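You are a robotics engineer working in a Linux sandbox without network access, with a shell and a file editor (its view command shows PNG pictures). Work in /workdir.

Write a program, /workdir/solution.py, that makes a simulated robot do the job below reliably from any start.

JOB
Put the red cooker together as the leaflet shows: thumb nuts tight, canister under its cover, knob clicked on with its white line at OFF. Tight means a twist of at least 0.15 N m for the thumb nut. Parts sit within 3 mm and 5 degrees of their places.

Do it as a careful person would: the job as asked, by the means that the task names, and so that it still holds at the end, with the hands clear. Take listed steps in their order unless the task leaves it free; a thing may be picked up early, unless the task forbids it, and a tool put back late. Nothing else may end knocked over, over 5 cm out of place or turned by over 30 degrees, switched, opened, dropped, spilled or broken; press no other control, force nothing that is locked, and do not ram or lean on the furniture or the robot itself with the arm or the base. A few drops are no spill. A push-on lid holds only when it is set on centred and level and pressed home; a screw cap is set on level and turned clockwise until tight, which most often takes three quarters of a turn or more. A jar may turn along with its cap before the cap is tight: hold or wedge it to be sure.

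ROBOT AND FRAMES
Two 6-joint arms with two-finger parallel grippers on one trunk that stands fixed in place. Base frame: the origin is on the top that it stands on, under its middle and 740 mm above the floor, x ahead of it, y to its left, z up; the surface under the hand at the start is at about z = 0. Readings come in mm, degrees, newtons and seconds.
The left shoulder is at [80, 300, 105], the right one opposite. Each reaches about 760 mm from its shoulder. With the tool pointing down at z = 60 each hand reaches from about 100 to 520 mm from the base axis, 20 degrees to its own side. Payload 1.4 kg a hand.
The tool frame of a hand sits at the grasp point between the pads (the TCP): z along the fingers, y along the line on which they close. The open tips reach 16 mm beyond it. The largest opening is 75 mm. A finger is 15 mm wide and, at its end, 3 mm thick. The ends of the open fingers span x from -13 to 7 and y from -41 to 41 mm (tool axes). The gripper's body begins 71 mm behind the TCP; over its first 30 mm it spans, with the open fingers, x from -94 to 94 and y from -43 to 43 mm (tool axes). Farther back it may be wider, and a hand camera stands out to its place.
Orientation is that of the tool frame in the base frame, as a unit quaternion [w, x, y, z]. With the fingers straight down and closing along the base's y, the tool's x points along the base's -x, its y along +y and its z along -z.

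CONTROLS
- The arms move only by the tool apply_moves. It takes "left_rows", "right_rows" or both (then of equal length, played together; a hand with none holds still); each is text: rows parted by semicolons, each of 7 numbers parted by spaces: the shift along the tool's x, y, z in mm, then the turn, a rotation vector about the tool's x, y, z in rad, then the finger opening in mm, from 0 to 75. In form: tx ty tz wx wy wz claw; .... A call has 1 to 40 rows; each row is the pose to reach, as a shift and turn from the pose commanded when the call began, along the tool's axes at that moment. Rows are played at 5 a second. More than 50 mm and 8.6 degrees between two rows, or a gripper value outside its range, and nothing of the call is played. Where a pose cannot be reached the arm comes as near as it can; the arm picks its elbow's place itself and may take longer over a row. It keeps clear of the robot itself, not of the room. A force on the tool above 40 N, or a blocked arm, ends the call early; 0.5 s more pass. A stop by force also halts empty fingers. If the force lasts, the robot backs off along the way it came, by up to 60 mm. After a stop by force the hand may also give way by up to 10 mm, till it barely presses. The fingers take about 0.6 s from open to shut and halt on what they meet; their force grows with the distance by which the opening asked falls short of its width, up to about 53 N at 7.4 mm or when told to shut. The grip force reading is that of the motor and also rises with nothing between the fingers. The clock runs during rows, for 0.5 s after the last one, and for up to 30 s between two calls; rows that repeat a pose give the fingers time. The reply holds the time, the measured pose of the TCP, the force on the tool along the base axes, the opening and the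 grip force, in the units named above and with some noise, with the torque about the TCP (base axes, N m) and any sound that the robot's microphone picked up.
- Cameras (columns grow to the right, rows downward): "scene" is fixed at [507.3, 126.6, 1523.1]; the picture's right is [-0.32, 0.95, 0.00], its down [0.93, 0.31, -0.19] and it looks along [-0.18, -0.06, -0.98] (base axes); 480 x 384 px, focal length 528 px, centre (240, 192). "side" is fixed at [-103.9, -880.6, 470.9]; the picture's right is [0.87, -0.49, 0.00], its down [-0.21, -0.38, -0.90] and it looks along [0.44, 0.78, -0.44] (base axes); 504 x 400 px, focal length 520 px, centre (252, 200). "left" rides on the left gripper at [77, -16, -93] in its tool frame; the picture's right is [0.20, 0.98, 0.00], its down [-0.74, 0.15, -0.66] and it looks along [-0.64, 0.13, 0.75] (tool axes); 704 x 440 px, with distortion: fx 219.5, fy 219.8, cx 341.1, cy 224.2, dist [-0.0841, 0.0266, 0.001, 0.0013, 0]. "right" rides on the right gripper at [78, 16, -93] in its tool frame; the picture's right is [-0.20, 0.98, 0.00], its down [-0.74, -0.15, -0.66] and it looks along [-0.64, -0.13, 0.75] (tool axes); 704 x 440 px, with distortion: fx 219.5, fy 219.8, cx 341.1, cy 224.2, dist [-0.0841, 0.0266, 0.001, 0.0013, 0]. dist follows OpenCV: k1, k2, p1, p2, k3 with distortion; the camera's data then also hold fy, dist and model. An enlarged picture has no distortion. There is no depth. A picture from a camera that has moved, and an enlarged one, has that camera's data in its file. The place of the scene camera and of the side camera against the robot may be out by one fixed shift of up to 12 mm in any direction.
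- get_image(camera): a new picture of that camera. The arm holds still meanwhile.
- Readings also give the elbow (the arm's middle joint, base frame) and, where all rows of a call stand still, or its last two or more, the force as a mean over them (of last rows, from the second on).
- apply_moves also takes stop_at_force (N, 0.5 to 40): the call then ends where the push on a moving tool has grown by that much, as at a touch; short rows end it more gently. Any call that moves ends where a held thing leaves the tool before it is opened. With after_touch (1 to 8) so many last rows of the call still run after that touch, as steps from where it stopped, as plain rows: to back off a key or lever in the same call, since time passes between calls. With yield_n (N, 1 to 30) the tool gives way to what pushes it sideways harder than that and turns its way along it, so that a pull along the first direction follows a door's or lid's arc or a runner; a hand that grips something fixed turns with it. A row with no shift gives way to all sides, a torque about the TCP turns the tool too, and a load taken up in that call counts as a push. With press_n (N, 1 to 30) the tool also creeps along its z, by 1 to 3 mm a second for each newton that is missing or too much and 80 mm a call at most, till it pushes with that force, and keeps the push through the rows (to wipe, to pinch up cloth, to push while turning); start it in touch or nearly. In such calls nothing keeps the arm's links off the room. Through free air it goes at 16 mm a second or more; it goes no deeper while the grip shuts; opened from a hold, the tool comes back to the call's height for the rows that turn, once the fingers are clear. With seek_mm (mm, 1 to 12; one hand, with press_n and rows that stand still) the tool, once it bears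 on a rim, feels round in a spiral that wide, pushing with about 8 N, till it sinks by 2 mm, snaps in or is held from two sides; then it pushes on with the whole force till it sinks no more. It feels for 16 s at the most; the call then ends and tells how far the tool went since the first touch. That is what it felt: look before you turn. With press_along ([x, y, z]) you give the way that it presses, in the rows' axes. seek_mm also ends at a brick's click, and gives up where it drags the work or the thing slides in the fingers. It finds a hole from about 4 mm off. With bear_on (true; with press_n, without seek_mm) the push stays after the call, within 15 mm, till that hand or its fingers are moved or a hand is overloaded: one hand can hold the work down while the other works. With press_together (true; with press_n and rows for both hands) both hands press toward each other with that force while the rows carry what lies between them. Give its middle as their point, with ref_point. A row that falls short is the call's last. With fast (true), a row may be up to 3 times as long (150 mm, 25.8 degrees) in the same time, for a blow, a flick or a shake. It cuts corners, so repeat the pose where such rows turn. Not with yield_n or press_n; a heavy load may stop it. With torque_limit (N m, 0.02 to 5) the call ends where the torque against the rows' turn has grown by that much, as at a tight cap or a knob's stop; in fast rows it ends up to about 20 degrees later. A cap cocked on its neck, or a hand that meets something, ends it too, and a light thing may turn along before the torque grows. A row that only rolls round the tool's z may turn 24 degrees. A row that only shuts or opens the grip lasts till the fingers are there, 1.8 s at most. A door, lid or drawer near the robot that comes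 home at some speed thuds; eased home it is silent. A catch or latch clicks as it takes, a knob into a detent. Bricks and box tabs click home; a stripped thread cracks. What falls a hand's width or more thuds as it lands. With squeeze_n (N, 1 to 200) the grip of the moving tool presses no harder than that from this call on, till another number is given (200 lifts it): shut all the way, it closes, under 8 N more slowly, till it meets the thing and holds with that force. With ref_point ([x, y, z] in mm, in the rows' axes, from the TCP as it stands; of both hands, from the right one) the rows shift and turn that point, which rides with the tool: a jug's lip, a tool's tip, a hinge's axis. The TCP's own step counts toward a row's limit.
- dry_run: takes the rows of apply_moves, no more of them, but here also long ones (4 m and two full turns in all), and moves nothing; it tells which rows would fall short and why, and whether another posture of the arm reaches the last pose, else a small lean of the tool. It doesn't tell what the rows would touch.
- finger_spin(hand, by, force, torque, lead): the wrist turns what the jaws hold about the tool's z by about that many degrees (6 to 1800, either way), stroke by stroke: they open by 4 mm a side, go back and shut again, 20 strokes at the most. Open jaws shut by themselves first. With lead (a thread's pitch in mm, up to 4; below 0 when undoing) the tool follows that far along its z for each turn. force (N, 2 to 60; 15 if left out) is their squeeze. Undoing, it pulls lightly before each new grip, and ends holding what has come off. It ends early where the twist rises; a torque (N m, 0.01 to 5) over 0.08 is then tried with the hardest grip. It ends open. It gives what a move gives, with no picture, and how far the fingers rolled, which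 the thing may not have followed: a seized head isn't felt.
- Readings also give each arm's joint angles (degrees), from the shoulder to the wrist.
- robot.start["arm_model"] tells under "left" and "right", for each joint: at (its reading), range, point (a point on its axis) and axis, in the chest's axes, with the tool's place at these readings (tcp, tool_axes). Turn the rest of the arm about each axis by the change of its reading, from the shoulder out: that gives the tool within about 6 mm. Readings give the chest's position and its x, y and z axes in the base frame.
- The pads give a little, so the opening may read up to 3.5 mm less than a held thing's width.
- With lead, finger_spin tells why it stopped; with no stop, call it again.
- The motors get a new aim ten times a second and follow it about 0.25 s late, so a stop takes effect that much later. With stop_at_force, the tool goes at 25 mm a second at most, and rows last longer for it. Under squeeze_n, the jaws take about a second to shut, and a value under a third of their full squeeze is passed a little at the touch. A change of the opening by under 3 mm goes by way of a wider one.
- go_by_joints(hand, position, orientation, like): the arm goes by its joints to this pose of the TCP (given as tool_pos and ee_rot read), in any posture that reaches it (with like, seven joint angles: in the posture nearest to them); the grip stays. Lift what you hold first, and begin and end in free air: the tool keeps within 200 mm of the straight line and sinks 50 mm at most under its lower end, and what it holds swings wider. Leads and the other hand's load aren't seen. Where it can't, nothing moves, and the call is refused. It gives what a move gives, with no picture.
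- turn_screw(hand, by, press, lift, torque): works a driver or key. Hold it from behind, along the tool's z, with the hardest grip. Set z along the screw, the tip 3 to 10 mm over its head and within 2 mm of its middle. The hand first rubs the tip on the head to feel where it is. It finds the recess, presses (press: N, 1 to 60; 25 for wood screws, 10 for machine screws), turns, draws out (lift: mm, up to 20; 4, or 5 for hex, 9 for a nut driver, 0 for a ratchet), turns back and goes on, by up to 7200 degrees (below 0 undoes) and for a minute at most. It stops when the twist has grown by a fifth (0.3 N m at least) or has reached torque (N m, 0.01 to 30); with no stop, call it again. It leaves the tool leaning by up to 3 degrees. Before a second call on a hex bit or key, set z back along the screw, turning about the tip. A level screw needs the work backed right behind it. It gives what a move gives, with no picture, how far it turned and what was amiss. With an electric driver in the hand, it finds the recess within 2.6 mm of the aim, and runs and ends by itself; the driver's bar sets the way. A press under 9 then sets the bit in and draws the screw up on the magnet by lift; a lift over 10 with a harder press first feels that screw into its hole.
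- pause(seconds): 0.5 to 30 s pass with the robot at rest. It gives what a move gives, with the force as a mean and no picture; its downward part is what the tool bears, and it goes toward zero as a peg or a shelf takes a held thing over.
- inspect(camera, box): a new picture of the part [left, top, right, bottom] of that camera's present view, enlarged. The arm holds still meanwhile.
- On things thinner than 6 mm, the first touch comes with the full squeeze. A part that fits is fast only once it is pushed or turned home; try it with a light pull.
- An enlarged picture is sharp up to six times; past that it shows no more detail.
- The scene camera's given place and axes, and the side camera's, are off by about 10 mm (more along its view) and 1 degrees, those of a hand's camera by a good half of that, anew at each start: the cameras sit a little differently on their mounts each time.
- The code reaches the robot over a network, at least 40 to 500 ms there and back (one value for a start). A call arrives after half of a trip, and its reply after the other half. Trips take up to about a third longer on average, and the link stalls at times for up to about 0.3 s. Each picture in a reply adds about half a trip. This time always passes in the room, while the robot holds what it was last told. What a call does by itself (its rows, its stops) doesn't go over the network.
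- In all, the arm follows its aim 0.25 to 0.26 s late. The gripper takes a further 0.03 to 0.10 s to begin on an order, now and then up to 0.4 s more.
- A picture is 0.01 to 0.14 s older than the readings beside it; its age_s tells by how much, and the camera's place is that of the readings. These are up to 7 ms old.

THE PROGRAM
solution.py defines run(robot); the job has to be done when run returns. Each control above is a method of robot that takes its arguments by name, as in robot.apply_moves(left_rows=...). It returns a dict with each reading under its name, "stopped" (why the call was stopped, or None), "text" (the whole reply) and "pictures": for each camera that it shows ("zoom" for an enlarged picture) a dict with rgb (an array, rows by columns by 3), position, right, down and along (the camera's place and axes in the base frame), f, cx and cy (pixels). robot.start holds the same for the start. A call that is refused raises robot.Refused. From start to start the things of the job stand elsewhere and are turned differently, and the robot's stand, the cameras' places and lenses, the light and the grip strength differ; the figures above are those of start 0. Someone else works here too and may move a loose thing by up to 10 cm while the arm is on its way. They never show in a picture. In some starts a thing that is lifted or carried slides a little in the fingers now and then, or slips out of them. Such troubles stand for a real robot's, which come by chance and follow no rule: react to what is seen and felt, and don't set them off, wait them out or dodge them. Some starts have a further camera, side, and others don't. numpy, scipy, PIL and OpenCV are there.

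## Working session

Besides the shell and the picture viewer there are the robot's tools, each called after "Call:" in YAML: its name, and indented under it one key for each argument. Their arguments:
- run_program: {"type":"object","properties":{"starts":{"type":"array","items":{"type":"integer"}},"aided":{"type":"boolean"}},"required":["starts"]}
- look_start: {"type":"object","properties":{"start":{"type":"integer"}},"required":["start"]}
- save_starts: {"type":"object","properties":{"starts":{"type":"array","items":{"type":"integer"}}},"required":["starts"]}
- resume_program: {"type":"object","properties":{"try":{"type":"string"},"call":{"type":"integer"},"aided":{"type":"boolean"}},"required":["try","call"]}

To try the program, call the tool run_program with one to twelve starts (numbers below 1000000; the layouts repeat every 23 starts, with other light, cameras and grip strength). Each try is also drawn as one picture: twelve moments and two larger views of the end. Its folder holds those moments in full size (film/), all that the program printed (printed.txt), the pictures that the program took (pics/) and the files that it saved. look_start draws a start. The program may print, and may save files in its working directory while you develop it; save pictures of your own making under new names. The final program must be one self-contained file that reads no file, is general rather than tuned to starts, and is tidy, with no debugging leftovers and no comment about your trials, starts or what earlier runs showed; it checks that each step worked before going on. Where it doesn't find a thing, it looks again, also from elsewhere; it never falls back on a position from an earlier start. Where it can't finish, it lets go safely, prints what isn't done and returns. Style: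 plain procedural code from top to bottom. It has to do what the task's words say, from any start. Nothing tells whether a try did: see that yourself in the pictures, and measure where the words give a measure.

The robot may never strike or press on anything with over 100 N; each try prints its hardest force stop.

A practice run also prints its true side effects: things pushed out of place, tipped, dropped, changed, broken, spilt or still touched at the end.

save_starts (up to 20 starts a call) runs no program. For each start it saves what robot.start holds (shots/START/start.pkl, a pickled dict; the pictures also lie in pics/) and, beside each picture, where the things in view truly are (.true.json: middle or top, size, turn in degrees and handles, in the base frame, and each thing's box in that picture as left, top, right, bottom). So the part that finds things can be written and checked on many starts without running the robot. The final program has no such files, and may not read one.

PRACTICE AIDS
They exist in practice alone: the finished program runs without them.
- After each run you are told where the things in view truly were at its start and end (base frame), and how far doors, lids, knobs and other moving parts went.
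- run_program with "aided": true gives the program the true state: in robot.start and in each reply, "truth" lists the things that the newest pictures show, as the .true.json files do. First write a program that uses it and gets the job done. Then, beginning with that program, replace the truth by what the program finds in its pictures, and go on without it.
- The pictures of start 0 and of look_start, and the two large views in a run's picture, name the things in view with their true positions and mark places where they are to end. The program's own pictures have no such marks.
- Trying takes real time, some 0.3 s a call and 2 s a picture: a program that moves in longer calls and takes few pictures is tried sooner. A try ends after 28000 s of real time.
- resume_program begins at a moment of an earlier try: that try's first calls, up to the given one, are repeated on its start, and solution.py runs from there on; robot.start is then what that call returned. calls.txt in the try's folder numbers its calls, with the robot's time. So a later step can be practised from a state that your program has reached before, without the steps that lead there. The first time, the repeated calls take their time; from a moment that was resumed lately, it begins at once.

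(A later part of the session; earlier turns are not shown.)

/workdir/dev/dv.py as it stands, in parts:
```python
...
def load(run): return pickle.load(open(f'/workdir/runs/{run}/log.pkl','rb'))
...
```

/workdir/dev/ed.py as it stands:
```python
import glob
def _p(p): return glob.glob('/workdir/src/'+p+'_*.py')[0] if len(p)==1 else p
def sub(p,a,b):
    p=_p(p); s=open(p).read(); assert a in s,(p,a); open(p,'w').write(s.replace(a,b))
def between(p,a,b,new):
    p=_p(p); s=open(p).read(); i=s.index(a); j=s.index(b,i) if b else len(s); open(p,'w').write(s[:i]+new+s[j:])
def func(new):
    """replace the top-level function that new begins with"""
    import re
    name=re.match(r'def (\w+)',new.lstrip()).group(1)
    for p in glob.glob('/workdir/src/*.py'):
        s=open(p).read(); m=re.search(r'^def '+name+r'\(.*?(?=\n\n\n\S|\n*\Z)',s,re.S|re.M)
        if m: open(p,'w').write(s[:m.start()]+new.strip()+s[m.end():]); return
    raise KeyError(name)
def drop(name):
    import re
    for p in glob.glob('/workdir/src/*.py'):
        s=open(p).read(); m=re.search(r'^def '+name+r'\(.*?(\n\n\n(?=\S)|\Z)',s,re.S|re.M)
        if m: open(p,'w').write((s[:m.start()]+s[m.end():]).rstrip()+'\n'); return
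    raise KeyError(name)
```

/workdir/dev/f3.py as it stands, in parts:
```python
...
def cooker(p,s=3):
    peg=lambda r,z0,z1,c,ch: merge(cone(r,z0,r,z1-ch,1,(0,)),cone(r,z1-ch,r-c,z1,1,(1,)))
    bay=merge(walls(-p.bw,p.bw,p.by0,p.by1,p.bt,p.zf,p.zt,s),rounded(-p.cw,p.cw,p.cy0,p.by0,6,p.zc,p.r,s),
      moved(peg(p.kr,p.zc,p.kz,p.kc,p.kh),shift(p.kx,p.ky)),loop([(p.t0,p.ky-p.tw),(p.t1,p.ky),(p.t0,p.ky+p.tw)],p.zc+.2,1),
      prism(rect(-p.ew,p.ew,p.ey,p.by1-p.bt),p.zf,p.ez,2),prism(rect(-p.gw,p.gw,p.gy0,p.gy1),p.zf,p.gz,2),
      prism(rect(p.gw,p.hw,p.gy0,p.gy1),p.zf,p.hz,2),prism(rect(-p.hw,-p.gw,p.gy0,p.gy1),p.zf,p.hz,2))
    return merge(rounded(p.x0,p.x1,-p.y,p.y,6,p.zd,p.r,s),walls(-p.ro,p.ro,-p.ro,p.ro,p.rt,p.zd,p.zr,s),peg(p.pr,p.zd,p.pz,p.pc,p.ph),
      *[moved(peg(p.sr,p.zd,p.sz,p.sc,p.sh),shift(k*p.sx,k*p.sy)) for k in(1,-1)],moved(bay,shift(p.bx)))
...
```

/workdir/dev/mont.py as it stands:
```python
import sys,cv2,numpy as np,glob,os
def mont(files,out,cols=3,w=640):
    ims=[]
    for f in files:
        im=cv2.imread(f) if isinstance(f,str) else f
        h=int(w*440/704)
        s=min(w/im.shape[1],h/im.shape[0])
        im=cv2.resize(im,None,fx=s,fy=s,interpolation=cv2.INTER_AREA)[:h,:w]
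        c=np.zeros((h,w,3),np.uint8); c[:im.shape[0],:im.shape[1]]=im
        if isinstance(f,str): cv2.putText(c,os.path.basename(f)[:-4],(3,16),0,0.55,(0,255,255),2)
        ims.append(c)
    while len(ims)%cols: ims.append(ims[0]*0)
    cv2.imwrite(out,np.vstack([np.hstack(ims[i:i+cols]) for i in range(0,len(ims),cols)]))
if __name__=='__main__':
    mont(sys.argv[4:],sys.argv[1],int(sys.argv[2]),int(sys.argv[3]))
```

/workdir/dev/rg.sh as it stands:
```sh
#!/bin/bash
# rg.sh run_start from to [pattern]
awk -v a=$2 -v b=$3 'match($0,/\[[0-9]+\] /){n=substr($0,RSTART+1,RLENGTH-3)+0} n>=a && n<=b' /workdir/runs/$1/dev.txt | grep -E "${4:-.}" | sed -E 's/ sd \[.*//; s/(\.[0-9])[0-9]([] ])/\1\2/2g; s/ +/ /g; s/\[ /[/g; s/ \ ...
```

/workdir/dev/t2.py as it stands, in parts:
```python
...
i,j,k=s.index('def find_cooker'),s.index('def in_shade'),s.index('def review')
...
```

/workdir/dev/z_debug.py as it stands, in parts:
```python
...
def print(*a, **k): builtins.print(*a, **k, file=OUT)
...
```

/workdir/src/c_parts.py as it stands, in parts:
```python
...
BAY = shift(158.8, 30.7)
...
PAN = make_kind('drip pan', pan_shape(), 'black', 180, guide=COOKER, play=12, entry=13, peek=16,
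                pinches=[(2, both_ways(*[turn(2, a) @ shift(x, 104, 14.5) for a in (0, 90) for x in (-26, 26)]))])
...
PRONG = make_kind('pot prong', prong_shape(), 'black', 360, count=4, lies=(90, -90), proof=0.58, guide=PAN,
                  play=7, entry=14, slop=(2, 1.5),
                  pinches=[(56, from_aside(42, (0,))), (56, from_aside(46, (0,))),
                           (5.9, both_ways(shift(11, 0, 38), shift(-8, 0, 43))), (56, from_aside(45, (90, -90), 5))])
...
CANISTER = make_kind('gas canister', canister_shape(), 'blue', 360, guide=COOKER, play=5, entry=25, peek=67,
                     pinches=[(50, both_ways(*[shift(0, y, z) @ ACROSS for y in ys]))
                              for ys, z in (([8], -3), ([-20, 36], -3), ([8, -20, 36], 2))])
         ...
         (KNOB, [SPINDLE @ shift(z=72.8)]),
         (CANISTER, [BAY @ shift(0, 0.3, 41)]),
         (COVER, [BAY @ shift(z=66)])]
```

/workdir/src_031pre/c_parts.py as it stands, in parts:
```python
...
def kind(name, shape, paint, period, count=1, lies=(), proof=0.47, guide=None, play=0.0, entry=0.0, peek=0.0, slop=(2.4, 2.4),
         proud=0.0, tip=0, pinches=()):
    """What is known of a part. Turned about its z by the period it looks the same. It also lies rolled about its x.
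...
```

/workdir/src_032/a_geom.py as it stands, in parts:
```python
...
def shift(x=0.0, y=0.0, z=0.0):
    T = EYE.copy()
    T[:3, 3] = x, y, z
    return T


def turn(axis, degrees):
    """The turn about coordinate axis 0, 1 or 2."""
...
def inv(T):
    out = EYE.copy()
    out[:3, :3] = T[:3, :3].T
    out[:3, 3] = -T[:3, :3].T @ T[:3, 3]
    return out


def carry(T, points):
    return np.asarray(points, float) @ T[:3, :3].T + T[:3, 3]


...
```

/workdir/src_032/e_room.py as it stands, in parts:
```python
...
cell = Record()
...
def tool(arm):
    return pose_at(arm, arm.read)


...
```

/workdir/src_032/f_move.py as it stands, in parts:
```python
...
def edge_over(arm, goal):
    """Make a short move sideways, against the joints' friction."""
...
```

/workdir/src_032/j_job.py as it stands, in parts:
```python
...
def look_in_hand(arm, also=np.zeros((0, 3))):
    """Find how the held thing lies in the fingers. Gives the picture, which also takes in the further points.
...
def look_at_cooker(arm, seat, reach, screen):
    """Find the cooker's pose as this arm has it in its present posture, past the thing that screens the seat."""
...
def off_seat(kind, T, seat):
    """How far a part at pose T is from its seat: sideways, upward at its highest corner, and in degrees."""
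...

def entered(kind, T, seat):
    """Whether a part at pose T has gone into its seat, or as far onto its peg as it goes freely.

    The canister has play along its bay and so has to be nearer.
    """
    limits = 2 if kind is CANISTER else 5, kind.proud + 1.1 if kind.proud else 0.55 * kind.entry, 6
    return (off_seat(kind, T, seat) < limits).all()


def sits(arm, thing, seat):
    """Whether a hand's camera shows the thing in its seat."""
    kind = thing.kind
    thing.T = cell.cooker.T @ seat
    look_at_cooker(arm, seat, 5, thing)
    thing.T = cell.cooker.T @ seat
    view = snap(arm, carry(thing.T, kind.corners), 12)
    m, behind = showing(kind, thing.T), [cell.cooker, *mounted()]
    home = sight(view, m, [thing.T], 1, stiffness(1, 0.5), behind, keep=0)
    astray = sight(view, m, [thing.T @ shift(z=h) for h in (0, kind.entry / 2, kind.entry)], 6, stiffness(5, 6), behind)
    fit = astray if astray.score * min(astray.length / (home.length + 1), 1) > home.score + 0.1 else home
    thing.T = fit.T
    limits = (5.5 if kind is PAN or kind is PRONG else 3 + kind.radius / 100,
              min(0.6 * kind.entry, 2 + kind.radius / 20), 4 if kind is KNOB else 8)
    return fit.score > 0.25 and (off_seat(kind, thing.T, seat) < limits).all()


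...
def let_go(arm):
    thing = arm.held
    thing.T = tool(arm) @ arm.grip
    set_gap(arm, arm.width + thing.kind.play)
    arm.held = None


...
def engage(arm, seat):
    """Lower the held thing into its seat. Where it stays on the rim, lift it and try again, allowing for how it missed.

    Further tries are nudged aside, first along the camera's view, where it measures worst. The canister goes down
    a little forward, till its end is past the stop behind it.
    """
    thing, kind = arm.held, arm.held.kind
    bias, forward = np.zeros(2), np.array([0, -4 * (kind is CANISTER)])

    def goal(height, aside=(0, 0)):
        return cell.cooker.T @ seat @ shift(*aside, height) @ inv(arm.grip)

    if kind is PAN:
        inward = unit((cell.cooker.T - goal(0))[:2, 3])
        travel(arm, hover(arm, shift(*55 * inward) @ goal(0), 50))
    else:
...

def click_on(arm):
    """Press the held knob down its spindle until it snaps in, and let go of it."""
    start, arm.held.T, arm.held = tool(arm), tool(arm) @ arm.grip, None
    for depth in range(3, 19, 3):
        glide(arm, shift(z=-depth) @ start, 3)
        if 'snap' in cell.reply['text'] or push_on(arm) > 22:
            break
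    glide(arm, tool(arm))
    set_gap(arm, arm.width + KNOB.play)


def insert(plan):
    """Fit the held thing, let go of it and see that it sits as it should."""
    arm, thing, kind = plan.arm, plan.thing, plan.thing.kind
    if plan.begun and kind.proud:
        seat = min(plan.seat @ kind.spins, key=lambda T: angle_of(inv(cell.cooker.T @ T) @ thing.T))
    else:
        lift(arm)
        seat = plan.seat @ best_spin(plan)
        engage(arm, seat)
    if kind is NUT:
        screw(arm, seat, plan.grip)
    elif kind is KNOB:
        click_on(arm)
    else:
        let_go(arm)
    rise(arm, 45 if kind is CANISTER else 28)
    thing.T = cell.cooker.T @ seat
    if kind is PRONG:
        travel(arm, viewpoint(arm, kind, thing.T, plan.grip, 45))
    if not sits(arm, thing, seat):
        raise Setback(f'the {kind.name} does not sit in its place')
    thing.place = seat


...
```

```bash
cd /workdir/dev; python3 - <<'E'
from ed import *
func('''def entered(kind, T, seat):
    """Whether a part at pose T has gone into its seat, or as far onto its peg as it goes freely."""
    return (off_seat(kind, T, seat) < (5, kind.proud + 1.1 if kind.proud else 0.55 * kind.entry, 6)).all()
''')
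sub('j','''    limits = (5.5 if kind is PAN or kind is PRONG else 3 + kind.radius / 100,
''','''    limits = (5.5 if kind is PAN or kind is PRONG else 2.4 if kind is CANISTER else 3 + kind.radius / 100,
''')
sub('j','np.array([0, -4 * (kind is CANISTER)])','np.array([0, -3.5 * (kind is CANISTER)])')
sub('c','BAY @ shift(0, 0.3, 41)','BAY @ shift(0, -0.2, 41)')
sub('j','''def insert(plan):''','''def bed_down(arm, seat):
    """Slide the held canister, which has play along its bay, to its place, and let go of it."""
    for _ in range(4):
        miss = (inv(cell.cooker.T @ seat) @ tool(arm) @ arm.grip)[1, 3]
        if abs(miss) < 0.9:
            break
        edge_over(arm, shift(*-miss * cell.cooker.T[:3, 1]) @ tool(arm))
        look_at_cooker(arm, seat, 3, arm.held)
        look_in_hand(arm)
    let_go(arm)


def insert(plan):''')
sub('j','''        click_on(arm)
    else:''','''        click_on(arm)
    elif kind is CANISTER:
        bed_down(arm, seat)
    else:''')
E
cd ..; cat build.sh; ONLY="canister" ./build.sh; W=250 dev/rg.sh 035_start211 700 720 'PLAN|SETB|sink|!!|off_seat|gap'; echo; W=250 dev/rg.sh 035_start216 415 440 'PLAN|SETB|sink|!!|off_seat|gap'
```

```text
#!/bin/bash
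# build.sh final | build.sh [run call [experiment.py]]
cd /workdir; cat src/[a-y]_*.py > solution.py
[ "$1" = final ] && exit
cat dev/z_debug.py >> solution.py
if [ -n "$2" ]; then echo "RESUME = ('$1', $2)" >> solution.py; else echo "RESUME = None" >> solution.py; fi
[ -n "$ONLY" ] && echo "STEPS[:] = [s for s in STEPS if s[0].name.split()[-1] in '$ONLY'.split()]" >> solution.py
[ -n "$3" ] && cat dev/xl.py dev/$3 >> solution.py
python3 -c "import solution"
[700] gap 63.0 -> 63.1 0.0
[704] off_seat [0.7 0.35 0.3] [0.6 0.2 0.2 0.3 0.1 0.0] [([388.0, 120.0, 89.0], -94.0, 0)]
[704] PLAN control knob right cost 1.3 from [234.42 -303.2 3.3] tilt 0 to [290.2 34.4 72.8] seated True lean 15 w 35.8 t=2876 cpu=281
[713] sink left -1.1 [0.5, 0.1, 1.3] [-0.69 -0.0]
[714] !! apply_moves stopped in row 1 (right hand): the force on the tool passed its limit at 40 N (the readings are from after the stop); the commanded pose is now the measured one stopped in row 1 (right hand): the force on the tool passed its limi
[714] gap 0 -> 35.0 56.3

[418] sink left 1.1 [4.5, -4.0, 8.2] [-1.04 0.4]
[420] off_seat [1.04 0.3 0.4] [-0.4 0.8 0.1 0.1 -0.4 -0.0] [([362.0, -31.0, 76.0], 35.0, 0)]
[421] gap 68 -> 67.8 0.0
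[424] off_seat [1.06 0.2 0.3] [-0.4 0.8 0.1 0. -0.3 -0.] [([362.0, -31.0, 76.0], 35.0, 0)]
[424] PLAN flame ring right cost 0.1 from [200.59 165.8 5.5] tilt 0 to [360.8 -32.2 81.] seated True lean 15 w 58 t=2011 cpu=191
[428] PLAN flame ring right cost 0.2 from [199.14 164.8 6.8] tilt 15 to [360.8 -32.2 81.] seated True lean 10 w 58 t=2047 cpu=199
[429] !! apply_moves None left hand out of reach, approached as far as the arm can: row 4 (row 4: the arm would meet the other arm; short by 6.0 mm and 1.0 degrees)
[429] SETBACK the left arm was held up
[431] gap 75.8 -> 74.7 0.0
[433] gap 83.0 -> 75.0 0.0
[440] PLAN flame ring left cost 0.4 from [199.14 164.8 6.8] tilt 15 to [360.8 -32.2 81.] seated True lean 15 w 58 t=2096 cpu=211
```

Call:
run_program:
  starts: [169,100,97,189,211,218,168,216,133,94,151,164]
  aided: true

```text
start 169: the program ran to its end; ended at 400 s after 180 calls; force stops 0; side effects: none; picture: runs/036_start169/film.png
truly, at the start (base frame, mm): red cooker middle [345.0, 33.0, 42.0], turned 18.0 degrees; drip pan middle [455.0, 415.0, 19.0], turned 35.0 degrees; burner base middle [255.0, 441.0, 21.0], turned -90.0 degrees; flame ring middle [253.0, 327.0, 15.0], turned -111.0 degrees; burner cap middle [108.0, 452.0, 8.0], turned -137.0 degrees; pot prong middle [272.0, -187.0, 34.0], turned 180.0 degrees; pot prong middle [272.0, -234.0, 34.0], turned 180.0 degrees; pot prong middle [272.0, -281.0, 34.0], turned 180.0 degrees; pot prong middle [272.0, -328.0, 34.0], turned 180.0 degrees; blue gas canister middle [440.0, -199.0, 37.0], turned -90.0 degrees; canister cover middle [440.0, -302.0, 21.0], turned -90.0 degrees; thumb nut middle [296.0, -449.0, 9.0], turned 99.0 degrees; thumb nut middle [592.0, -354.0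, 9.0], turned 87.0 degrees; control knob middle [196.0, -398.0, 19.0], turned 75.0 degrees; grey draining board middle [375.0, 353.0, 4.0], turned -90.0 degrees; slotted draining board middle [375.0, -287.0, 13.0], turned -90.0 degrees
truly, at the end (base frame, mm): red cooker middle [345.0, 33.0, 42.0], turned 18.0 degrees; drip pan middle [455.0, 415.0, 19.0], turned 35.0 degrees; burner base middle [255.0, 441.0, 21.0], turned -90.0 degrees; flame ring middle [253.0, 327.0, 15.0], turned -111.0 degrees; burner cap middle [108.0, 452.0, 8.0], turned -137.0 degrees; pot prong middle [272.0, -187.0, 34.0], turned 180.0 degrees; pot prong middle [272.0, -234.0, 34.0], turned 180.0 degrees; pot prong middle [272.0, -281.0, 34.0], turned 180.0 degrees; pot prong middle [272.0, -328.0, 34.0], turned 180.0 degrees; blue gas canister middle [442.0, 96.0, 41.0], turned 18.0 degrees; canister cover middle [440.0, -302.0, 21.0], turned -90.0 degrees; thumb nut middle [296.0, -449.0, 9.0], turned 99.0 degrees; thumb nut middle [592.0, -354.0, 9.0], turned 87.0 degrees; control knob middle [196.0, -398.0, 19.0], turned 74.0 degrees; grey draining board middle [375.0, 353.0, 4.0], turned -90.0 degrees; slotted draining board middle [375.0, -287.0, 13.0], turned -90.0 degrees

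start 100: the program ran to its end; ended at 378 s after 170 calls; force stops 0; side effects: none; picture: runs/036_start100/film.png
truly, at the start (base frame, mm): red cooker middle [345.0, 33.0, 42.0], turned 18.0 degrees; drip pan middle [455.0, 415.0, 19.0], turned 35.0 degrees; burner base middle [255.0, 441.0, 21.0], turned -90.0 degrees; flame ring middle [253.0, 327.0, 15.0], turned -111.0 degrees; burner cap middle [108.0, 452.0, 8.0], turned -137.0 degrees; pot prong middle [272.0, -187.0, 34.0], turned 180.0 degrees; pot prong middle [272.0, -234.0, 34.0], turned 180.0 degrees; pot prong middle [272.0, -281.0, 34.0], turned 180.0 degrees; pot prong middle [272.0, -328.0, 34.0], turned 180.0 degrees; blue gas canister middle [440.0, -199.0, 37.0], turned -90.0 degrees; canister cover middle [440.0, -302.0, 21.0], turned -90.0 degrees; thumb nut middle [296.0, -449.0, 9.0], turned 99.0 degrees; thumb nut middle [592.0, -354.0, 9.0], turned 87.0 degrees; control knob middle [196.0, -398.0, 19.0], turned 75.0 degrees; grey draining board middle [375.0, 353.0, 4.0], turned -90.0 degrees; slotted draining board middle [375.0, -287.0, 13.0], turned -90.0 degrees
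truly, at the end (base frame, mm): red cooker middle [345.0, 33.0, 42.0], turned 18.0 degrees; drip pan middle [455.0, 415.0, 19.0], turned 35.0 degrees; burner base middle [255.0, 441.0, 21.0], turned -90.0 degrees; flame ring middle [253.0, 327.0, 15.0], turned -111.0 degrees; burner cap middle [108.0, 452.0, 8.0], turned -137.0 degrees; pot prong middle [272.0, -187.0, 34.0], turned 180.0 degrees; pot prong middle [272.0, -234.0, 34.0], turned 180.0 degrees; pot prong middle [272.0, -281.0, 34.0], turned 180.0 degrees; pot prong middle [272.0, -328.0, 34.0], turned 180.0 degrees; blue gas canister middle [442.0, 97.0, 41.0], turned 18.0 degrees; canister cover middle [440.0, -302.0, 21.0], turned -90.0 degrees; thumb nut middle [296.0, -449.0, 9.0], turned 99.0 degrees; thumb nut middle [592.0, -354.0, 9.0], turned 87.0 degrees; control knob middle [196.0, -398.0, 19.0], turned 74.0 degrees; grey draining board middle [375.0, 353.0, 4.0], turned -90.0 degrees; slotted draining board middle [375.0, -287.0, 13.0], turned -90.0 degrees

start 97: the program ran to its end; ended at 357 s after 160 calls; force stops 0; side effects: none; picture: runs/036_start97/film.png
truly, at the start (base frame, mm): red cooker middle [359.0, 21.0, 42.0], turned 7.0 degrees; drip pan middle [450.0, 447.0, 19.0], turned -4.0 degrees; burner base middle [271.0, 490.0, 19.0], turned -165.0 degrees; flame ring middle [466.0, 262.0, 15.0], turned -51.0 degrees; burner cap middle [227.0, 394.0, 16.0], turned 178.0 degrees; pot prong middle [262.0, -172.0, 34.0], turned 178.0 degrees; pot prong middle [260.0, -219.0, 34.0], turned 178.0 degrees; pot prong middle [258.0, -266.0, 34.0], turned 178.0 degrees; pot prong middle [256.0, -313.0, 34.0], turned 178.0 degrees; blue gas canister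 middle [429.0, -191.0, 37.0], turned -92.0 degrees; canister cover middle [425.0, -294.0, 21.0], turned -92.0 degrees; thumb nut middle [348.0, -485.0, 9.0], turned -57.0 degrees; thumb nut middle [531.0, -463.0, 9.0], turned -67.0 degrees; control knob middle [253.0, -442.0, 13.0], turned 109.0 degrees; slotted draining board middle [361.0, -276.0, 13.0], turned -92.0 degrees; grey draining board middle [375.0, 353.0, 4.0], turned -90.0 degrees
truly, at the end (base frame, mm): red cooker middle [359.0, 21.0, 42.0], turned 7.0 degrees; drip pan middle [450.0, 447.0, 19.0], turned -4.0 degrees; burner base middle [271.0, 490.0, 19.0], turned -165.0 degrees; flame ring middle [466.0, 262.0, 15.0], turned -51.0 degrees; burner cap middle [227.0, 394.0, 16.0], turned 178.0 degrees; pot prong middle [262.0, -172.0, 34.0], turned 178.0 degrees; pot prong middle [260.0, -219.0, 34.0], turned 178.0 degrees; pot prong middle [258.0, -266.0, 34.0], turned 178.0 degrees; pot prong middle [256.0, -313.0, 34.0], turned 178.0 degrees; blue gas canister middle [466.0, 66.0, 41.0], turned 7.0 degrees; canister cover middle [425.0, -294.0, 21.0], turned -92.0 degrees; thumb nut middle [348.0, -485.0, 9.0], turned -57.0 degrees; thumb nut middle [531.0, -463.0, 9.0], turned -67.0 degrees; control knob middle [253.0, -442.0, 13.0], turned 109.0 degrees; grey draining board middle [375.0, 353.0, 4.0], turned -90.0 degrees; slotted draining board middle [361.0, -277.0, 13.0], turned -92.0 degrees

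start 189: the program ran to its end; ended at 402 s after 185 calls; force stops 0; side effects: none; picture: runs/036_start189/film.png
truly, at the start (base frame, mm): red cooker middle [359.0, 21.0, 42.0], turned 7.0 degrees; drip pan middle [450.0, 447.0, 19.0], turned -4.0 degrees; burner base middle [271.0, 490.0, 19.0], turned -165.0 degrees; flame ring middle [466.0, 262.0, 15.0], turned -51.0 degrees; burner cap middle [227.0, 394.0, 16.0], turned 178.0 degrees; pot prong middle [262.0, -172.0, 34.0], turned 178.0 degrees; pot prong middle [260.0, -219.0, 34.0], turned 178.0 degrees; pot prong middle [258.0, -266.0, 34.0], turned 178.0 degrees; pot prong middle [256.0, -313.0, 34.0], turned 178.0 degrees; blue gas canister middle [429.0, -191.0, 37.0], turned -92.0 degrees; canister cover middle [425.0, -294.0, 21.0], turned -92.0 degrees; thumb nut middle [348.0, -485.0, 9.0], turned -57.0 degrees; thumb nut middle [531.0, -463.0, 9.0], turned -67.0 degrees; control knob middle [253.0, -442.0, 13.0], turned 109.0 degrees; slotted draining board middle [361.0, -276.0, 13.0], turned -92.0 degrees; grey draining board middle [375.0, 353.0, 4.0], turned -90.0 degrees
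truly, at the end (base frame, mm): red cooker middle [359.0, 21.0, 42.0], turned 7.0 degrees; drip pan middle [450.0, 447.0, 19.0], turned -4.0 degrees; burner base middle [271.0, 490.0, 19.0], turned -165.0 degrees; flame ring middle [466.0, 262.0, 15.0], turned -51.0 degrees; burner cap middle [227.0, 394.0, 16.0], turned 178.0 degrees; pot prong middle [262.0, -172.0, 34.0], turned 178.0 degrees; pot prong middle [260.0, -219.0, 34.0], turned 178.0 degrees; pot prong middle [258.0, -266.0, 34.0], turned 178.0 degrees; pot prong middle [256.0, -313.0, 34.0], turned 178.0 degrees; blue gas canister middle [466.0, 67.0, 41.0], turned 7.0 degrees; canister cover middle [425.0, -294.0, 21.0], turned -92.0 degrees; thumb nut middle [348.0, -485.0, 9.0], turned -57.0 degrees; thumb nut middle [531.0, -463.0, 9.0], turned -67.0 degrees; control knob middle [253.0, -442.0, 13.0], turned 109.0 degrees; grey draining board middle [375.0, 353.0, 4.0], turned -90.0 degrees; slotted draining board middle [361.0, -276.0, 13.0], turned -92.0 degrees

start 211: the program ran to its end; ended at 336 s after 136 calls; force stops 0; side effects: none; picture: runs/036_start211/film.png
truly, at the start (base frame, mm): red cooker middle [391.0, 138.0, 42.0], turned -94.0 degrees; drip pan middle [446.0, 533.0, 19.0], turned 140.0 degrees; burner base middle [218.0, 583.0, 21.0], turned 14.0 degrees; flame ring middle [157.0, 450.0, 7.0], turned 144.0 degrees; burner cap middle [185.0, 97.0, 8.0], turned -118.0 degrees; pot prong middle [272.0, -87.0, 34.0], turned 180.0 degrees; pot prong middle [272.0, -134.0, 34.0], turned 180.0 degrees; pot prong middle [272.0, -181.0, 34.0], turned 180.0 degrees; pot prong middle [272.0, -228.0, 34.0], turned 180.0 degrees; blue gas canister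 middle [440.0, -99.0, 37.0], turned -90.0 degrees; canister cover middle [440.0, -202.0, 21.0], turned -90.0 degrees; thumb nut middle [436.0, -401.0, 9.0], turned -9.0 degrees; thumb nut middle [572.0, -349.0, 9.0], turned 0.0 degrees; control knob middle [227.0, -306.0, 21.0], turned -174.0 degrees; slotted draining board middle [375.0, -187.0, 13.0], turned -90.0 degrees; grey draining board middle [370.0, 455.0, 4.0], turned -90.0 degrees
truly, at the end (base frame, mm): red cooker middle [391.0, 139.0, 42.0], turned -94.0 degrees; drip pan middle [446.0, 533.0, 19.0], turned 140.0 degrees; burner base middle [218.0, 583.0, 21.0], turned 14.0 degrees; flame ring middle [157.0, 450.0, 7.0], turned 144.0 degrees; burner cap middle [185.0, 97.0, 8.0], turned -118.0 degrees; pot prong middle [272.0, -87.0, 34.0], turned -180.0 degrees; pot prong middle [272.0, -134.0, 34.0], turned -180.0 degrees; pot prong middle [272.0, -181.0, 34.0], turned -180.0 degrees; pot prong middle [272.0, -228.0, 34.0], turned -180.0 degrees; blue gas canister middle [414.0, 25.0, 41.0], turned -94.0 degrees; canister cover middle [440.0, -202.0, 21.0], turned -90.0 degrees; thumb nut middle [436.0, -401.0, 9.0], turned -9.0 degrees; thumb nut middle [572.0, -349.0, 9.0], turned 0.0 degrees; control knob middle [227.0, -306.0, 21.0], turned -174.0 degrees; grey draining board middle [370.0, 455.0, 4.0], turned -90.0 degrees; slotted draining board middle [375.0, -187.0, 13.0], turned -90.0 degrees

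start 218: the program ran to its end; ended at 295 s after 129 calls; force stops 0; side effects: none; picture: runs/036_start218/film.png
truly, at the start (base frame, mm): red cooker middle [395.0, 136.0, 42.0], turned -87.0 degrees; drip pan middle [480.0, 480.0, 19.0], turned 101.0 degrees; burner base middle [206.0, 529.0, 21.0], turned -94.0 degrees; flame ring middle [191.0, 169.0, 7.0], turned 77.0 degrees; burner cap middle [196.0, 332.0, 13.0], turned 124.0 degrees; pot prong middle [272.0, -87.0, 34.0], turned 180.0 degrees; pot prong middle [272.0, -134.0, 34.0], turned 180.0 degrees; pot prong middle [272.0, -181.0, 34.0], turned 180.0 degrees; pot prong middle [272.0, -228.0, 34.0], turned 180.0 degrees; blue gas canister middle [440.0, -99.0, 37.0], turned -90.0 degrees; canister cover middle [440.0, -202.0, 21.0], turned -90.0 degrees; thumb nut middle [361.0, -308.0, 17.0], turned -176.0 degrees; thumb nut middle [509.0, -312.0, 17.0], turned 86.0 degrees; control knob middle [192.0, -367.0, 13.0], turned 120.0 degrees; slotted draining board middle [375.0, -187.0, 13.0], turned -90.0 degrees; grey draining board middle [375.0, 453.0, 4.0], turned -90.0 degrees
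truly, at the end (base frame, mm): red cooker middle [395.0, 136.0, 42.0], turned -87.0 degrees; drip pan middle [480.0, 480.0, 19.0], turned 101.0 degrees; burner base middle [206.0, 529.0, 21.0], turned -94.0 degrees; flame ring middle [191.0, 169.0, 7.0], turned 77.0 degrees; burner cap middle [196.0, 332.0, 13.0], turned 124.0 degrees; pot prong middle [272.0, -87.0, 34.0], turned -180.0 degrees; pot prong middle [272.0, -134.0, 34.0], turned -180.0 degrees; pot prong middle [272.0, -181.0, 34.0], turned -180.0 degrees; pot prong middle [272.0, -228.0, 34.0], turned -180.0 degrees; blue gas canister middle [432.0, 25.0, 41.0], turned -87.0 degrees; canister cover middle [440.0, -202.0, 21.0], turned -90.0 degrees; thumb nut middle [361.0, -308.0, 17.0], turned -176.0 degrees; thumb nut middle [509.0, -312.0, 17.0], turned 86.0 degrees; control knob middle [192.0, -367.0, 13.0], turned 120.0 degrees; grey draining board middle [375.0, 453.0, 4.0], turned -90.0 degrees; slotted draining board middle [375.0, -187.0, 13.0], turned -90.0 degrees

start 168: the program ran to its end; ended at 277 s after 132 calls; force stops 0; side effects: none; picture: runs/036_start168/film.png
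truly, at the start (base frame, mm): red cooker middle [397.0, 226.0, 42.0], turned -92.0 degrees; drip pan middle [442.0, 627.0, 19.0], turned 6.0 degrees; burner base middle [124.0, 684.0, 13.0], turned 83.0 degrees; flame ring middle [73.0, 547.0, 7.0], turned -121.0 degrees; burner cap middle [178.0, 295.0, 8.0], turned 165.0 degrees; pot prong middle [250.0, 14.0, 34.0], turned 178.0 degrees; pot prong middle [248.0, -33.0, 34.0], turned 178.0 degrees; pot prong middle [247.0, -80.0, 34.0], turned 178.0 degrees; pot prong middle [246.0, -127.0, 34.0], turned 178.0 degrees; blue gas canister middle [417.0, -3.0, 37.0], turned -92.0 degrees; canister cover middle [456.0, -104.0, 21.0], turned 84.0 degrees; thumb nut middle [405.0, -197.0, 17.0], turned 42.0 degrees; thumb nut middle [431.0, -311.0, 9.0], turned -66.0 degrees; control knob middle [234.0, -229.0, 18.0], turned 65.0 degrees; cooker leaflet middle [643.0, 256.0, 133.0], turned -90.0 degrees; slotted draining board middle [350.0, -89.0, 13.0], turned -92.0 degrees
truly, at the end (base frame, mm): red cooker middle [397.0, 226.0, 42.0], turned -92.0 degrees; drip pan middle [442.0, 627.0, 19.0], turned 6.0 degrees; burner base middle [124.0, 684.0, 13.0], turned 83.0 degrees; flame ring middle [73.0, 547.0, 7.0], turned -121.0 degrees; burner cap middle [178.0, 295.0, 8.0], turned 165.0 degrees; pot prong middle [250.0, 14.0, 34.0], turned 178.0 degrees; pot prong middle [248.0, -33.0, 34.0], turned 178.0 degrees; pot prong middle [247.0, -80.0, 34.0], turned 178.0 degrees; pot prong middle [245.0, -127.0, 34.0], turned 178.0 degrees; blue gas canister middle [424.0, 113.0, 41.0], turned -92.0 degrees; canister cover middle [456.0, -104.0, 21.0], turned 84.0 degrees; thumb nut middle [404.0, -198.0, 17.0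], turned 42.0 degrees; thumb nut middle [431.0, -311.0, 9.0], turned -66.0 degrees; control knob middle [234.0, -229.0, 18.0], turned 65.0 degrees; grey draining board middle [354.0, 543.0, 4.0], turned -89.0 degrees; green t-shirt middle [564.0, -585.0, 35.0], its own corners (two of the hem, then the upper outer ends) [[483.0, -580.0, 2.0], [559.0, -562.0, 1.0], [580.0, -683.0, 1.0], [503.0, -512.0, 3.0]], the middle of its top edge [656.0, -638.0, 2.0], 17% lying open

start 216: the program ran to its end; ended at 416 s after 177 calls; force stops 0; side effects: none; picture: runs/036_start216/film.png
truly, at the start (base frame, mm): red cooker middle [364.0, -77.0, 42.0], turned -88.0 degrees; drip pan middle [450.0, 286.0, 19.0], turned -97.0 degrees; burner base middle [217.0, 333.0, 21.0], turned -174.0 degrees; flame ring middle [197.0, 164.0, 14.0], turned -1.0 degrees; burner cap middle [132.0, -31.0, 8.0], turned -17.0 degrees; pot prong middle [272.0, -287.0, 34.0], turned 180.0 degrees; pot prong middle [272.0, -334.0, 34.0], turned 180.0 degrees; pot prong middle [272.0, -381.0, 34.0], turned 180.0 degrees; pot prong middle [272.0, -428.0, 34.0], turned 180.0 degrees; blue gas canister middle [440.0, -299.0, 37.0], turned -90.0 degrees; canister cover middle [440.0, -402.0, 21.0], turned -90.0 degrees; thumb nut middle [513.0, -561.0, 9.0], turned 138.0 degrees; thumb nut middle [691.0, -371.0, 9.0], turned 84.0 degrees; control knob middle [318.0, -523.0, 20.0], turned -109.0 degrees; grey draining board middle [368.0, 247.0, 4.0], turned -87.0 degrees; slotted draining board middle [375.0, -387.0, 13.0], turned -90.0 degrees
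truly, at the end (base frame, mm): red cooker middle [364.0, -77.0, 42.0], turned -88.0 degrees; drip pan middle [450.0, 286.0, 19.0], turned -97.0 degrees; burner base middle [217.0, 333.0, 21.0], turned -174.0 degrees; flame ring middle [197.0, 164.0, 14.0], turned -1.0 degrees; burner cap middle [132.0, -31.0, 8.0], turned -17.0 degrees; pot prong middle [272.0, -287.0, 34.0], turned 180.0 degrees; pot prong middle [272.0, -334.0, 34.0], turned 180.0 degrees; pot prong middle [272.0, -381.0, 34.0], turned 180.0 degrees; pot prong middle [272.0, -428.0, 34.0], turned 180.0 degrees; blue gas canister middle [399.0, -188.0, 41.0], turned -88.0 degrees; canister cover middle [440.0, -402.0, 21.0], turned -90.0 degrees; thumb nut middle [513.0, -561.0, 9.0], turned 138.0 degrees; thumb nut middle [691.0, -371.0, 9.0], turned 84.0 degrees; control knob middle [318.0, -523.0, 20.0], turned -109.0 degrees; grey draining board middle [368.0, 247.0, 4.0], turned -87.0 degrees; slotted draining board middle [375.0, -387.0, 13.0], turned -90.0 degrees

start 133: the program ran to its end; ended at 301 s after 145 calls; force stops 0; side effects: none; picture: runs/036_start133/film.png
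truly, at the start (base frame, mm): red cooker middle [369.0, 236.0, 42.0], turned -91.0 degrees; drip pan middle [420.0, 614.0, 19.0], turned 85.0 degrees; burner base middle [153.0, 601.0, 17.0], turned -44.0 degrees; flame ring middle [151.0, 205.0, 7.0], turned 90.0 degrees; burner cap middle [200.0, 737.0, 8.0], turned 146.0 degrees; pot prong middle [241.0, 18.0, 34.0], turned 176.0 degrees; pot prong middle [237.0, -29.0, 34.0], turned 176.0 degrees; pot prong middle [234.0, -76.0, 34.0], turned 176.0 degrees; pot prong middle [230.0, -123.0, 34.0], turned 176.0 degrees; blue gas canister middle [408.0, -7.0, 37.0], turned -94.0 degrees; canister cover middle [400.0, -110.0, 21.0], turned -94.0 degrees; thumb nut middle [378.0, -198.0, 17.0], turned 73.0 degrees; thumb nut middle [554.0, -204.0, 9.0], turned -177.0 degrees; control knob middle [277.0, -210.0, 21.0], turned 169.0 degrees; cooker leaflet middle [629.0, 220.0, 133.0], turned -90.0 degrees; slotted draining board middle [336.0, -90.0, 13.0], turned -94.0 degrees
truly, at the end (base frame, mm): red cooker middle [369.0, 236.0, 42.0], turned -91.0 degrees; drip pan middle [420.0, 614.0, 19.0], turned 85.0 degrees; flame ring middle [151.0, 205.0, 7.0], turned 90.0 degrees; burner cap middle [200.0, 737.0, 8.0], turned 146.0 degrees; pot prong middle [241.0, 18.0, 34.0], turned 176.0 degrees; pot prong middle [238.0, -29.0, 34.0], turned 176.0 degrees; pot prong middle [234.0, -76.0, 34.0], turned 176.0 degrees; pot prong middle [230.0, -123.0, 34.0], turned 176.0 degrees; blue gas canister middle [399.0, 124.0, 41.0], turned -91.0 degrees; canister cover middle [400.0, -110.0, 21.0], turned -94.0 degrees; thumb nut middle [378.0, -198.0, 17.0], turned 73.0 degrees; thumb nut middle [554.0, -204.0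, 9.0], turned -177.0 degrees; control knob middle [277.0, -210.0, 21.0], turned 169.0 degrees; grey draining board middle [339.0, 551.0, 4.0], turned -90.0 degrees; green t-shirt middle [564.0, -585.0, 35.0], its own corners (two of the hem, then the upper outer ends) [[483.0, -580.0, 2.0], [559.0, -562.0, 1.0], [580.0, -683.0, 1.0], [503.0, -512.0, 3.0]], the middle of its top edge [656.0, -638.0, 2.0], 17% lying open

start 94: the program ran to its end; ended at 331 s after 137 calls; force stops 0; side effects: none; picture: runs/036_start94/film.png
truly, at the start (base frame, mm): red cooker middle [343.0, 21.0, 42.0], turned -89.0 degrees; drip pan middle [391.0, 436.0, 19.0], turned -96.0 degrees; burner base middle [90.0, 478.0, 13.0], turned 94.0 degrees; flame ring middle [120.0, 132.0, 7.0], turned -85.0 degrees; burner cap middle [435.0, 254.0, 16.0], turned -172.0 degrees; pot prong middle [222.0, -187.0, 34.0], turned 180.0 degrees; pot prong middle [222.0, -234.0, 34.0], turned 180.0 degrees; pot prong middle [222.0, -281.0, 34.0], turned 180.0 degrees; pot prong middle [222.0, -328.0, 34.0], turned 180.0 degrees; blue gas canister middle [390.0, -199.0, 37.0], turned -90.0 degrees; canister cover middle [481.0, -313.0, 21.0], turned 77.0 degrees; thumb nut middle [323.0, -344.0, 17.0], turned 87.0 degrees; thumb nut middle [515.0, -429.0, 13.0], turned -121.0 degrees; control knob middle [331.0, -478.0, 13.0], turned -127.0 degrees; slotted draining board middle [325.0, -287.0, 13.0], turned -90.0 degrees; grey draining board middle [325.0, 353.0, 4.0], turned -90.0 degrees
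truly, at the end (base frame, mm): red cooker middle [343.0, 22.0, 42.0], turned -89.0 degrees; drip pan middle [391.0, 436.0, 19.0], turned -96.0 degrees; flame ring middle [120.0, 132.0, 7.0], turned -85.0 degrees; burner cap middle [435.0, 254.0, 16.0], turned -172.0 degrees; pot prong middle [222.0, -187.0, 34.0], turned -180.0 degrees; pot prong middle [222.0, -234.0, 34.0], turned -180.0 degrees; pot prong middle [222.0, -281.0, 34.0], turned -180.0 degrees; pot prong middle [222.0, -328.0, 34.0], turned -180.0 degrees; blue gas canister middle [377.0, -90.0, 41.0], turned -89.0 degrees; canister cover middle [481.0, -313.0, 21.0], turned 77.0 degrees; thumb nut middle [323.0, -344.0, 17.0], turned 87.0 degrees; thumb nut middle [515.0, -429.0, 13.0], turned -121.0 degrees; control knob middle [331.0, -478.0, 13.0], turned -127.0 degrees; grey draining board middle [325.0, 353.0, 4.0], turned -90.0 degrees; slotted draining board middle [325.0, -287.0, 13.0], turned -90.0 degrees

start 151: the program ran to its end; ended at 326 s after 148 calls; force stops 0; side effects: none; picture: runs/036_start151/film.png
truly, at the start (base frame, mm): red cooker middle [383.0, 129.0, 42.0], turned -94.0 degrees; drip pan middle [456.0, 493.0, 19.0], turned -18.0 degrees; burner base middle [226.0, 530.0, 21.0], turned 154.0 degrees; flame ring middle [195.0, 349.0, 13.0], turned -109.0 degrees; burner cap middle [148.0, 187.0, 8.0], turned -89.0 degrees; pot prong middle [272.0, -87.0, 34.0], turned 180.0 degrees; pot prong middle [272.0, -134.0, 34.0], turned 180.0 degrees; pot prong middle [272.0, -181.0, 34.0], turned 180.0 degrees; pot prong middle [272.0, -228.0, 34.0], turned 180.0 degrees; blue gas canister middle [440.0, -99.0, 37.0], turned -90.0 degrees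; canister cover middle [440.0, -202.0, 21.0], turned -90.0 degrees; thumb nut middle [431.0, -302.0, 17.0], turned 28.0 degrees; thumb nut middle [594.0, -357.0, 9.0], turned -142.0 degrees; control knob middle [188.0, -355.0, 13.0], turned 136.0 degrees; slotted draining board middle [375.0, -187.0, 13.0], turned -90.0 degrees; grey draining board middle [375.0, 453.0, 4.0], turned -90.0 degrees
truly, at the end (base frame, mm): red cooker middle [383.0, 129.0, 42.0], turned -94.0 degrees; drip pan middle [456.0, 493.0, 19.0], turned -18.0 degrees; burner base middle [226.0, 530.0, 21.0], turned 154.0 degrees; flame ring middle [195.0, 349.0, 13.0], turned -109.0 degrees; burner cap middle [148.0, 187.0, 8.0], turned -89.0 degrees; pot prong middle [272.0, -87.0, 34.0], turned 180.0 degrees; pot prong middle [272.0, -134.0, 34.0], turned 180.0 degrees; pot prong middle [272.0, -181.0, 34.0], turned 180.0 degrees; pot prong middle [272.0, -228.0, 34.0], turned 180.0 degrees; blue gas canister middle [407.0, 15.0, 41.0], turned -94.0 degrees; canister cover middle [440.0, -202.0, 21.0], turned -90.0 degrees; thumb nut middle [431.0, -302.0, 17.0], turned 28.0 degrees; thumb nut middle [594.0, -357.0, 9.0], turned -142.0 degrees; control knob middle [188.0, -355.0, 13.0], turned 136.0 degrees; grey draining board middle [375.0, 453.0, 4.0], turned -90.0 degrees; slotted draining board middle [375.0, -187.0, 13.0], turned -90.0 degrees

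start 164: the program ran to its end; ended at 307 s after 127 calls; force stops 0; side effects: none; picture: runs/036_start164/film.png
truly, at the start (base frame, mm): red cooker middle [266.0, 35.0, 42.0], turned 4.0 degrees; drip pan middle [428.0, 418.0, 19.0], turned -99.0 degrees; burner base middle [261.0, 489.0, 19.0], turned -76.0 degrees; flame ring middle [237.0, 378.0, 15.0], turned 79.0 degrees; burner cap middle [209.0, 288.0, 16.0], turned -74.0 degrees; pot prong middle [271.0, -174.0, 34.0], turned 178.0 degrees; pot prong middle [270.0, -221.0, 34.0], turned 178.0 degrees; pot prong middle [268.0, -268.0, 34.0], turned 178.0 degrees; pot prong middle [267.0, -315.0, 34.0], turned 178.0 degrees; blue gas canister middle [439.0, -192.0, 37.0], turned -92.0 degrees; canister cover middle [459.0, -351.0, 21.0], turned -89.0 degrees; thumb nut middle [424.0, -503.0, 9.0], turned 150.0 degrees; thumb nut middle [586.0, -445.0, 9.0], turned -101.0 degrees; control knob middle [198.0, -393.0, 21.0], turned -7.0 degrees; grey draining board middle [364.0, 345.0, 4.0], turned -94.0 degrees; slotted draining board middle [371.0, -278.0, 13.0], turned -92.0 degrees
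truly, at the end (base frame, mm): red cooker middle [267.0, 35.0, 42.0], turned 4.0 degrees; drip pan middle [428.0, 418.0, 19.0], turned -99.0 degrees; burner base middle [261.0, 489.0, 19.0], turned -76.0 degrees; flame ring middle [237.0, 378.0, 15.0], turned 79.0 degrees; burner cap middle [209.0, 288.0, 16.0], turned -74.0 degrees; pot prong middle [271.0, -174.0, 34.0], turned 178.0 degrees; pot prong middle [270.0, -221.0, 34.0], turned 178.0 degrees; pot prong middle [268.0, -268.0, 34.0], turned 178.0 degrees; pot prong middle [267.0, -315.0, 34.0], turned 178.0 degrees; blue gas canister middle [376.0, 75.0, 41.0], turned 4.0 degrees; canister cover middle [460.0, -351.0, 21.0], turned -89.0 degrees; thumb nut middle [424.0, -503.0, 9.0], turned 150.0 degrees; thumb nut middle [586.0, -445.0, 9.0], turned -101.0 degrees; control knob middle [198.0, -393.0, 21.0], turned -7.0 degrees; grey draining board middle [364.0, 345.0, 4.0], turned -94.0 degrees; slotted draining board middle [371.0, -278.0, 13.0], turned -92.0 degrees
```

```bash
cd /workdir/dev; cat > p63.py <<'E'
from dv import *
import re
for d in sorted(glob.glob('/workdir/runs/%s_*'%sys.argv[1])):
    txt=open(d+'/dev.txt').read()
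    t=eval(re.findall(r'TRUE (.*)',txt)[-1]); c,k=t
    C=shift(*c[0][:2])@turn(2,c[1])@shift(-46.3)
    print(d[-12:],carry(inv(C@BAY),k[0]).round(1),[m.split()[1] for m in re.findall(r'off_seat \[.*?\] \[(.*?)\]',txt)],'edge',txt.count('edge_over'),re.findall('SETBACK.*',txt),re.findall(r'canister \S+',''.join(re.findall(r'SEARCH[^|]*',txt))),re.findall('END.*',txt))
E
python3 p63.py 036; cd ..; W=330 dev/rg.sh 035_start211 704 735 '.' | grep -v 'look_in_hand\|look_at_'; python3 - <<'E'
import pickle
L=pickle.load(open('/workdir/runs/035_start211/log.pkl','rb'))
for e in L:
    if 710<=e[0]<=716 and 'right_force' in e[3]: print(e[0],e[1],e[3]['right_tool_pos'],e[3]['right_force'],e[3]['right_finger_gap'],[ (t['centre'],t['yaw'],t['tilt']) for t in e[3].get('truth',[]) if 'knob' in t['name']])
E
```

```text
036_start100 [-0.5  0.2 41. ] ['-1.1', '-0.02'] edge 2 [] ['canister 3/y0'] ['END t=1256 cpu=191']
036_start133 [-1.   1.3 41. ] ['0.61', '0.21'] edge 1 [] ['canister 2/y-0'] ['END t=1187 cpu=190']
036_start151 [-0.5  1.2 41. ] ['1.34', '1.43'] edge 2 [] ['canister 6/y0'] ['END t=1185 cpu=182']
036_start164 [-1.   1.6 41. ] ['-3.62', '-0.76'] edge 2 [] ['canister 4/y0'] ['END t=1131 cpu=170']
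036_start168 [-0.5  0.2 41. ] ['-3.08', '0.6'] edge 2 [] ['canister 8/y1'] ['END t=1073 cpu=178']
036_start169 [-0.8 -0.8 41. ] ['-1.44', '-0.61'] edge 3 ['SETBACK no hand can bring the gas canister to its place'] ['canister 4/y0'] ['END t=1297 cpu=199']
036_start189 [-0.7  1.9 41. ] ['-1.66', '1.31'] edge 3 [] ['canister 12/y-0'] ['END t=1385 cpu=213']
036_start211 [-0.4  0.2 41. ] ['0.46', '0.16'] edge 1 [] ['canister 15/y-0'] ['END t=1200 cpu=189']
036_start216 [-0.3  0.4 41. ] ['-3.75', '-0.29'] edge 3 [] ['canister 6/y-0'] ['END t=1450 cpu=271']
036_start218 [ 0.3  0.4 41. ] ['1.09', '0.38'] edge 2 [] ['canister 5/y0'] ['END t=1146 cpu=175']
/036_start94 [ 0.1  1.3 41. ] ['-1.49', '-0.42'] edge 2 [] ['canister 12/y0'] ['END t=1185 cpu=180']
/036_start97 [-0.8  0.9 41. ] ['-1.67', '1.29'] edge 5 [] ['canister 7/y0'] ['END t=1167 cpu=183']
[704] sits 0.68 d [0.2 -0.6 0.2] a [0.3 0.1 0.0]
[704] sits 0.69 d [1. -0.4 0.3] a [1.3 0.5 0.6]
[704] off_seat [0.7 0.35 0.3] [0.6 0.2 0.2 0.3 0.1 0.0] [([388.0, 120.0, 89.0], -94.0, 0)]
[704] TRUE [([390.0, 139.0, 42.0], -94.0, 0, {}), ([397.0, 253.0, 89.0], 85.0, 0, {}), ([326.0, 191.0, 89.0], 176.0, 0, {}), ([458.0, 182.0, 89.0], -4.0, 0, {}), ([388.0, 120.0, 89.0], -94.0, 0, {})]
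[704] PLAN control knob right cost 1.3 from [234.42 -303.2 3.3] tilt 0 to [290.2 34.4 72.8] seated True lean 15 w 35.8 t=2876 cpu=281
[707] look_at 0.78 d [-8.9 -5.6 3.3] a [0.2 -0.9 1.9]
[707] look_at 0.78 d [-0.1 -0.0 -0.0] a [0.0 -0.4 0.3]
[709] look_at 0.78 d [0.2 0.1 0.5] a [0.3 -0.4 -0.5]
[709] look_at 0.78 d [-0.1 -0.1 -0.0] a [0.2 -0.6 0.2]
[713] sink left -1.1 [0.5, 0.1, 1.3] [-0.69 -0.0]
[714] !! apply_moves stopped in row 1 (right hand): the force on the tool passed its limit at 40 N (the readings are from after the stop); the commanded pose is now the measured one stopped in row 1 (right hand): the force on the tool passed its limit at 40 N (the readings are from after the stop); the commanded pose is now the 
[714] gap 0 -> 35.0 56.3
[725] swoop [-0.04 0.5 -0.5 0.4 -0.2 -0.1]
[728] sink left 4.1 [2.2, 2.8, 12.3] [-0.48 -1.5]
[730] off_seat [0.9 8.31 0.7] [0.7 -0.4 8.0 0.6 -0.1 0.3] [([287.0, 33.0, 96.0], -93.0, 1)]
[730] off_seat [0.9 8.31 0.7] [0.7 -0.4 8.0 0.6 -0.1 0.3] [([287.0, 33.0, 96.0], -93.0, 1)]
710 apply_moves [226.3, -304.0, 48.6] [0.4, 0.5, 2.4] 59.3 [([227.0, -306.0, 21.0], -174.0, 0)]
711 apply_moves [225.4, -303.3, 39.7] [0.0, -1.7, 2.9] 59.3 [([227.0, -306.0, 21.0], -174.0, 0)]
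712 apply_moves [225.2, -303.3, 35.9] [-0.4, -0.6, 2.3] 59.3 [([227.0, -306.0, 21.0], -174.0, 0)]
713 apply_moves [224.2, -303.5, 34.1] [0.5, 0.1, 1.3] 59.3 [([227.0, -306.0, 21.0], -174.0, 0)]
714 apply_moves [223.7, -303.2, 34.4] [-2.1, -1.0, 5.9] 35.0 [([226.0, -306.0, 21.0], -174.0, 1)]
715 apply_moves [224.8, -303.3, 59.1] [0.3, 0.5, -2.0] 35.0 [([227.0, -306.0, 46.0], -174.0, 1)]
```

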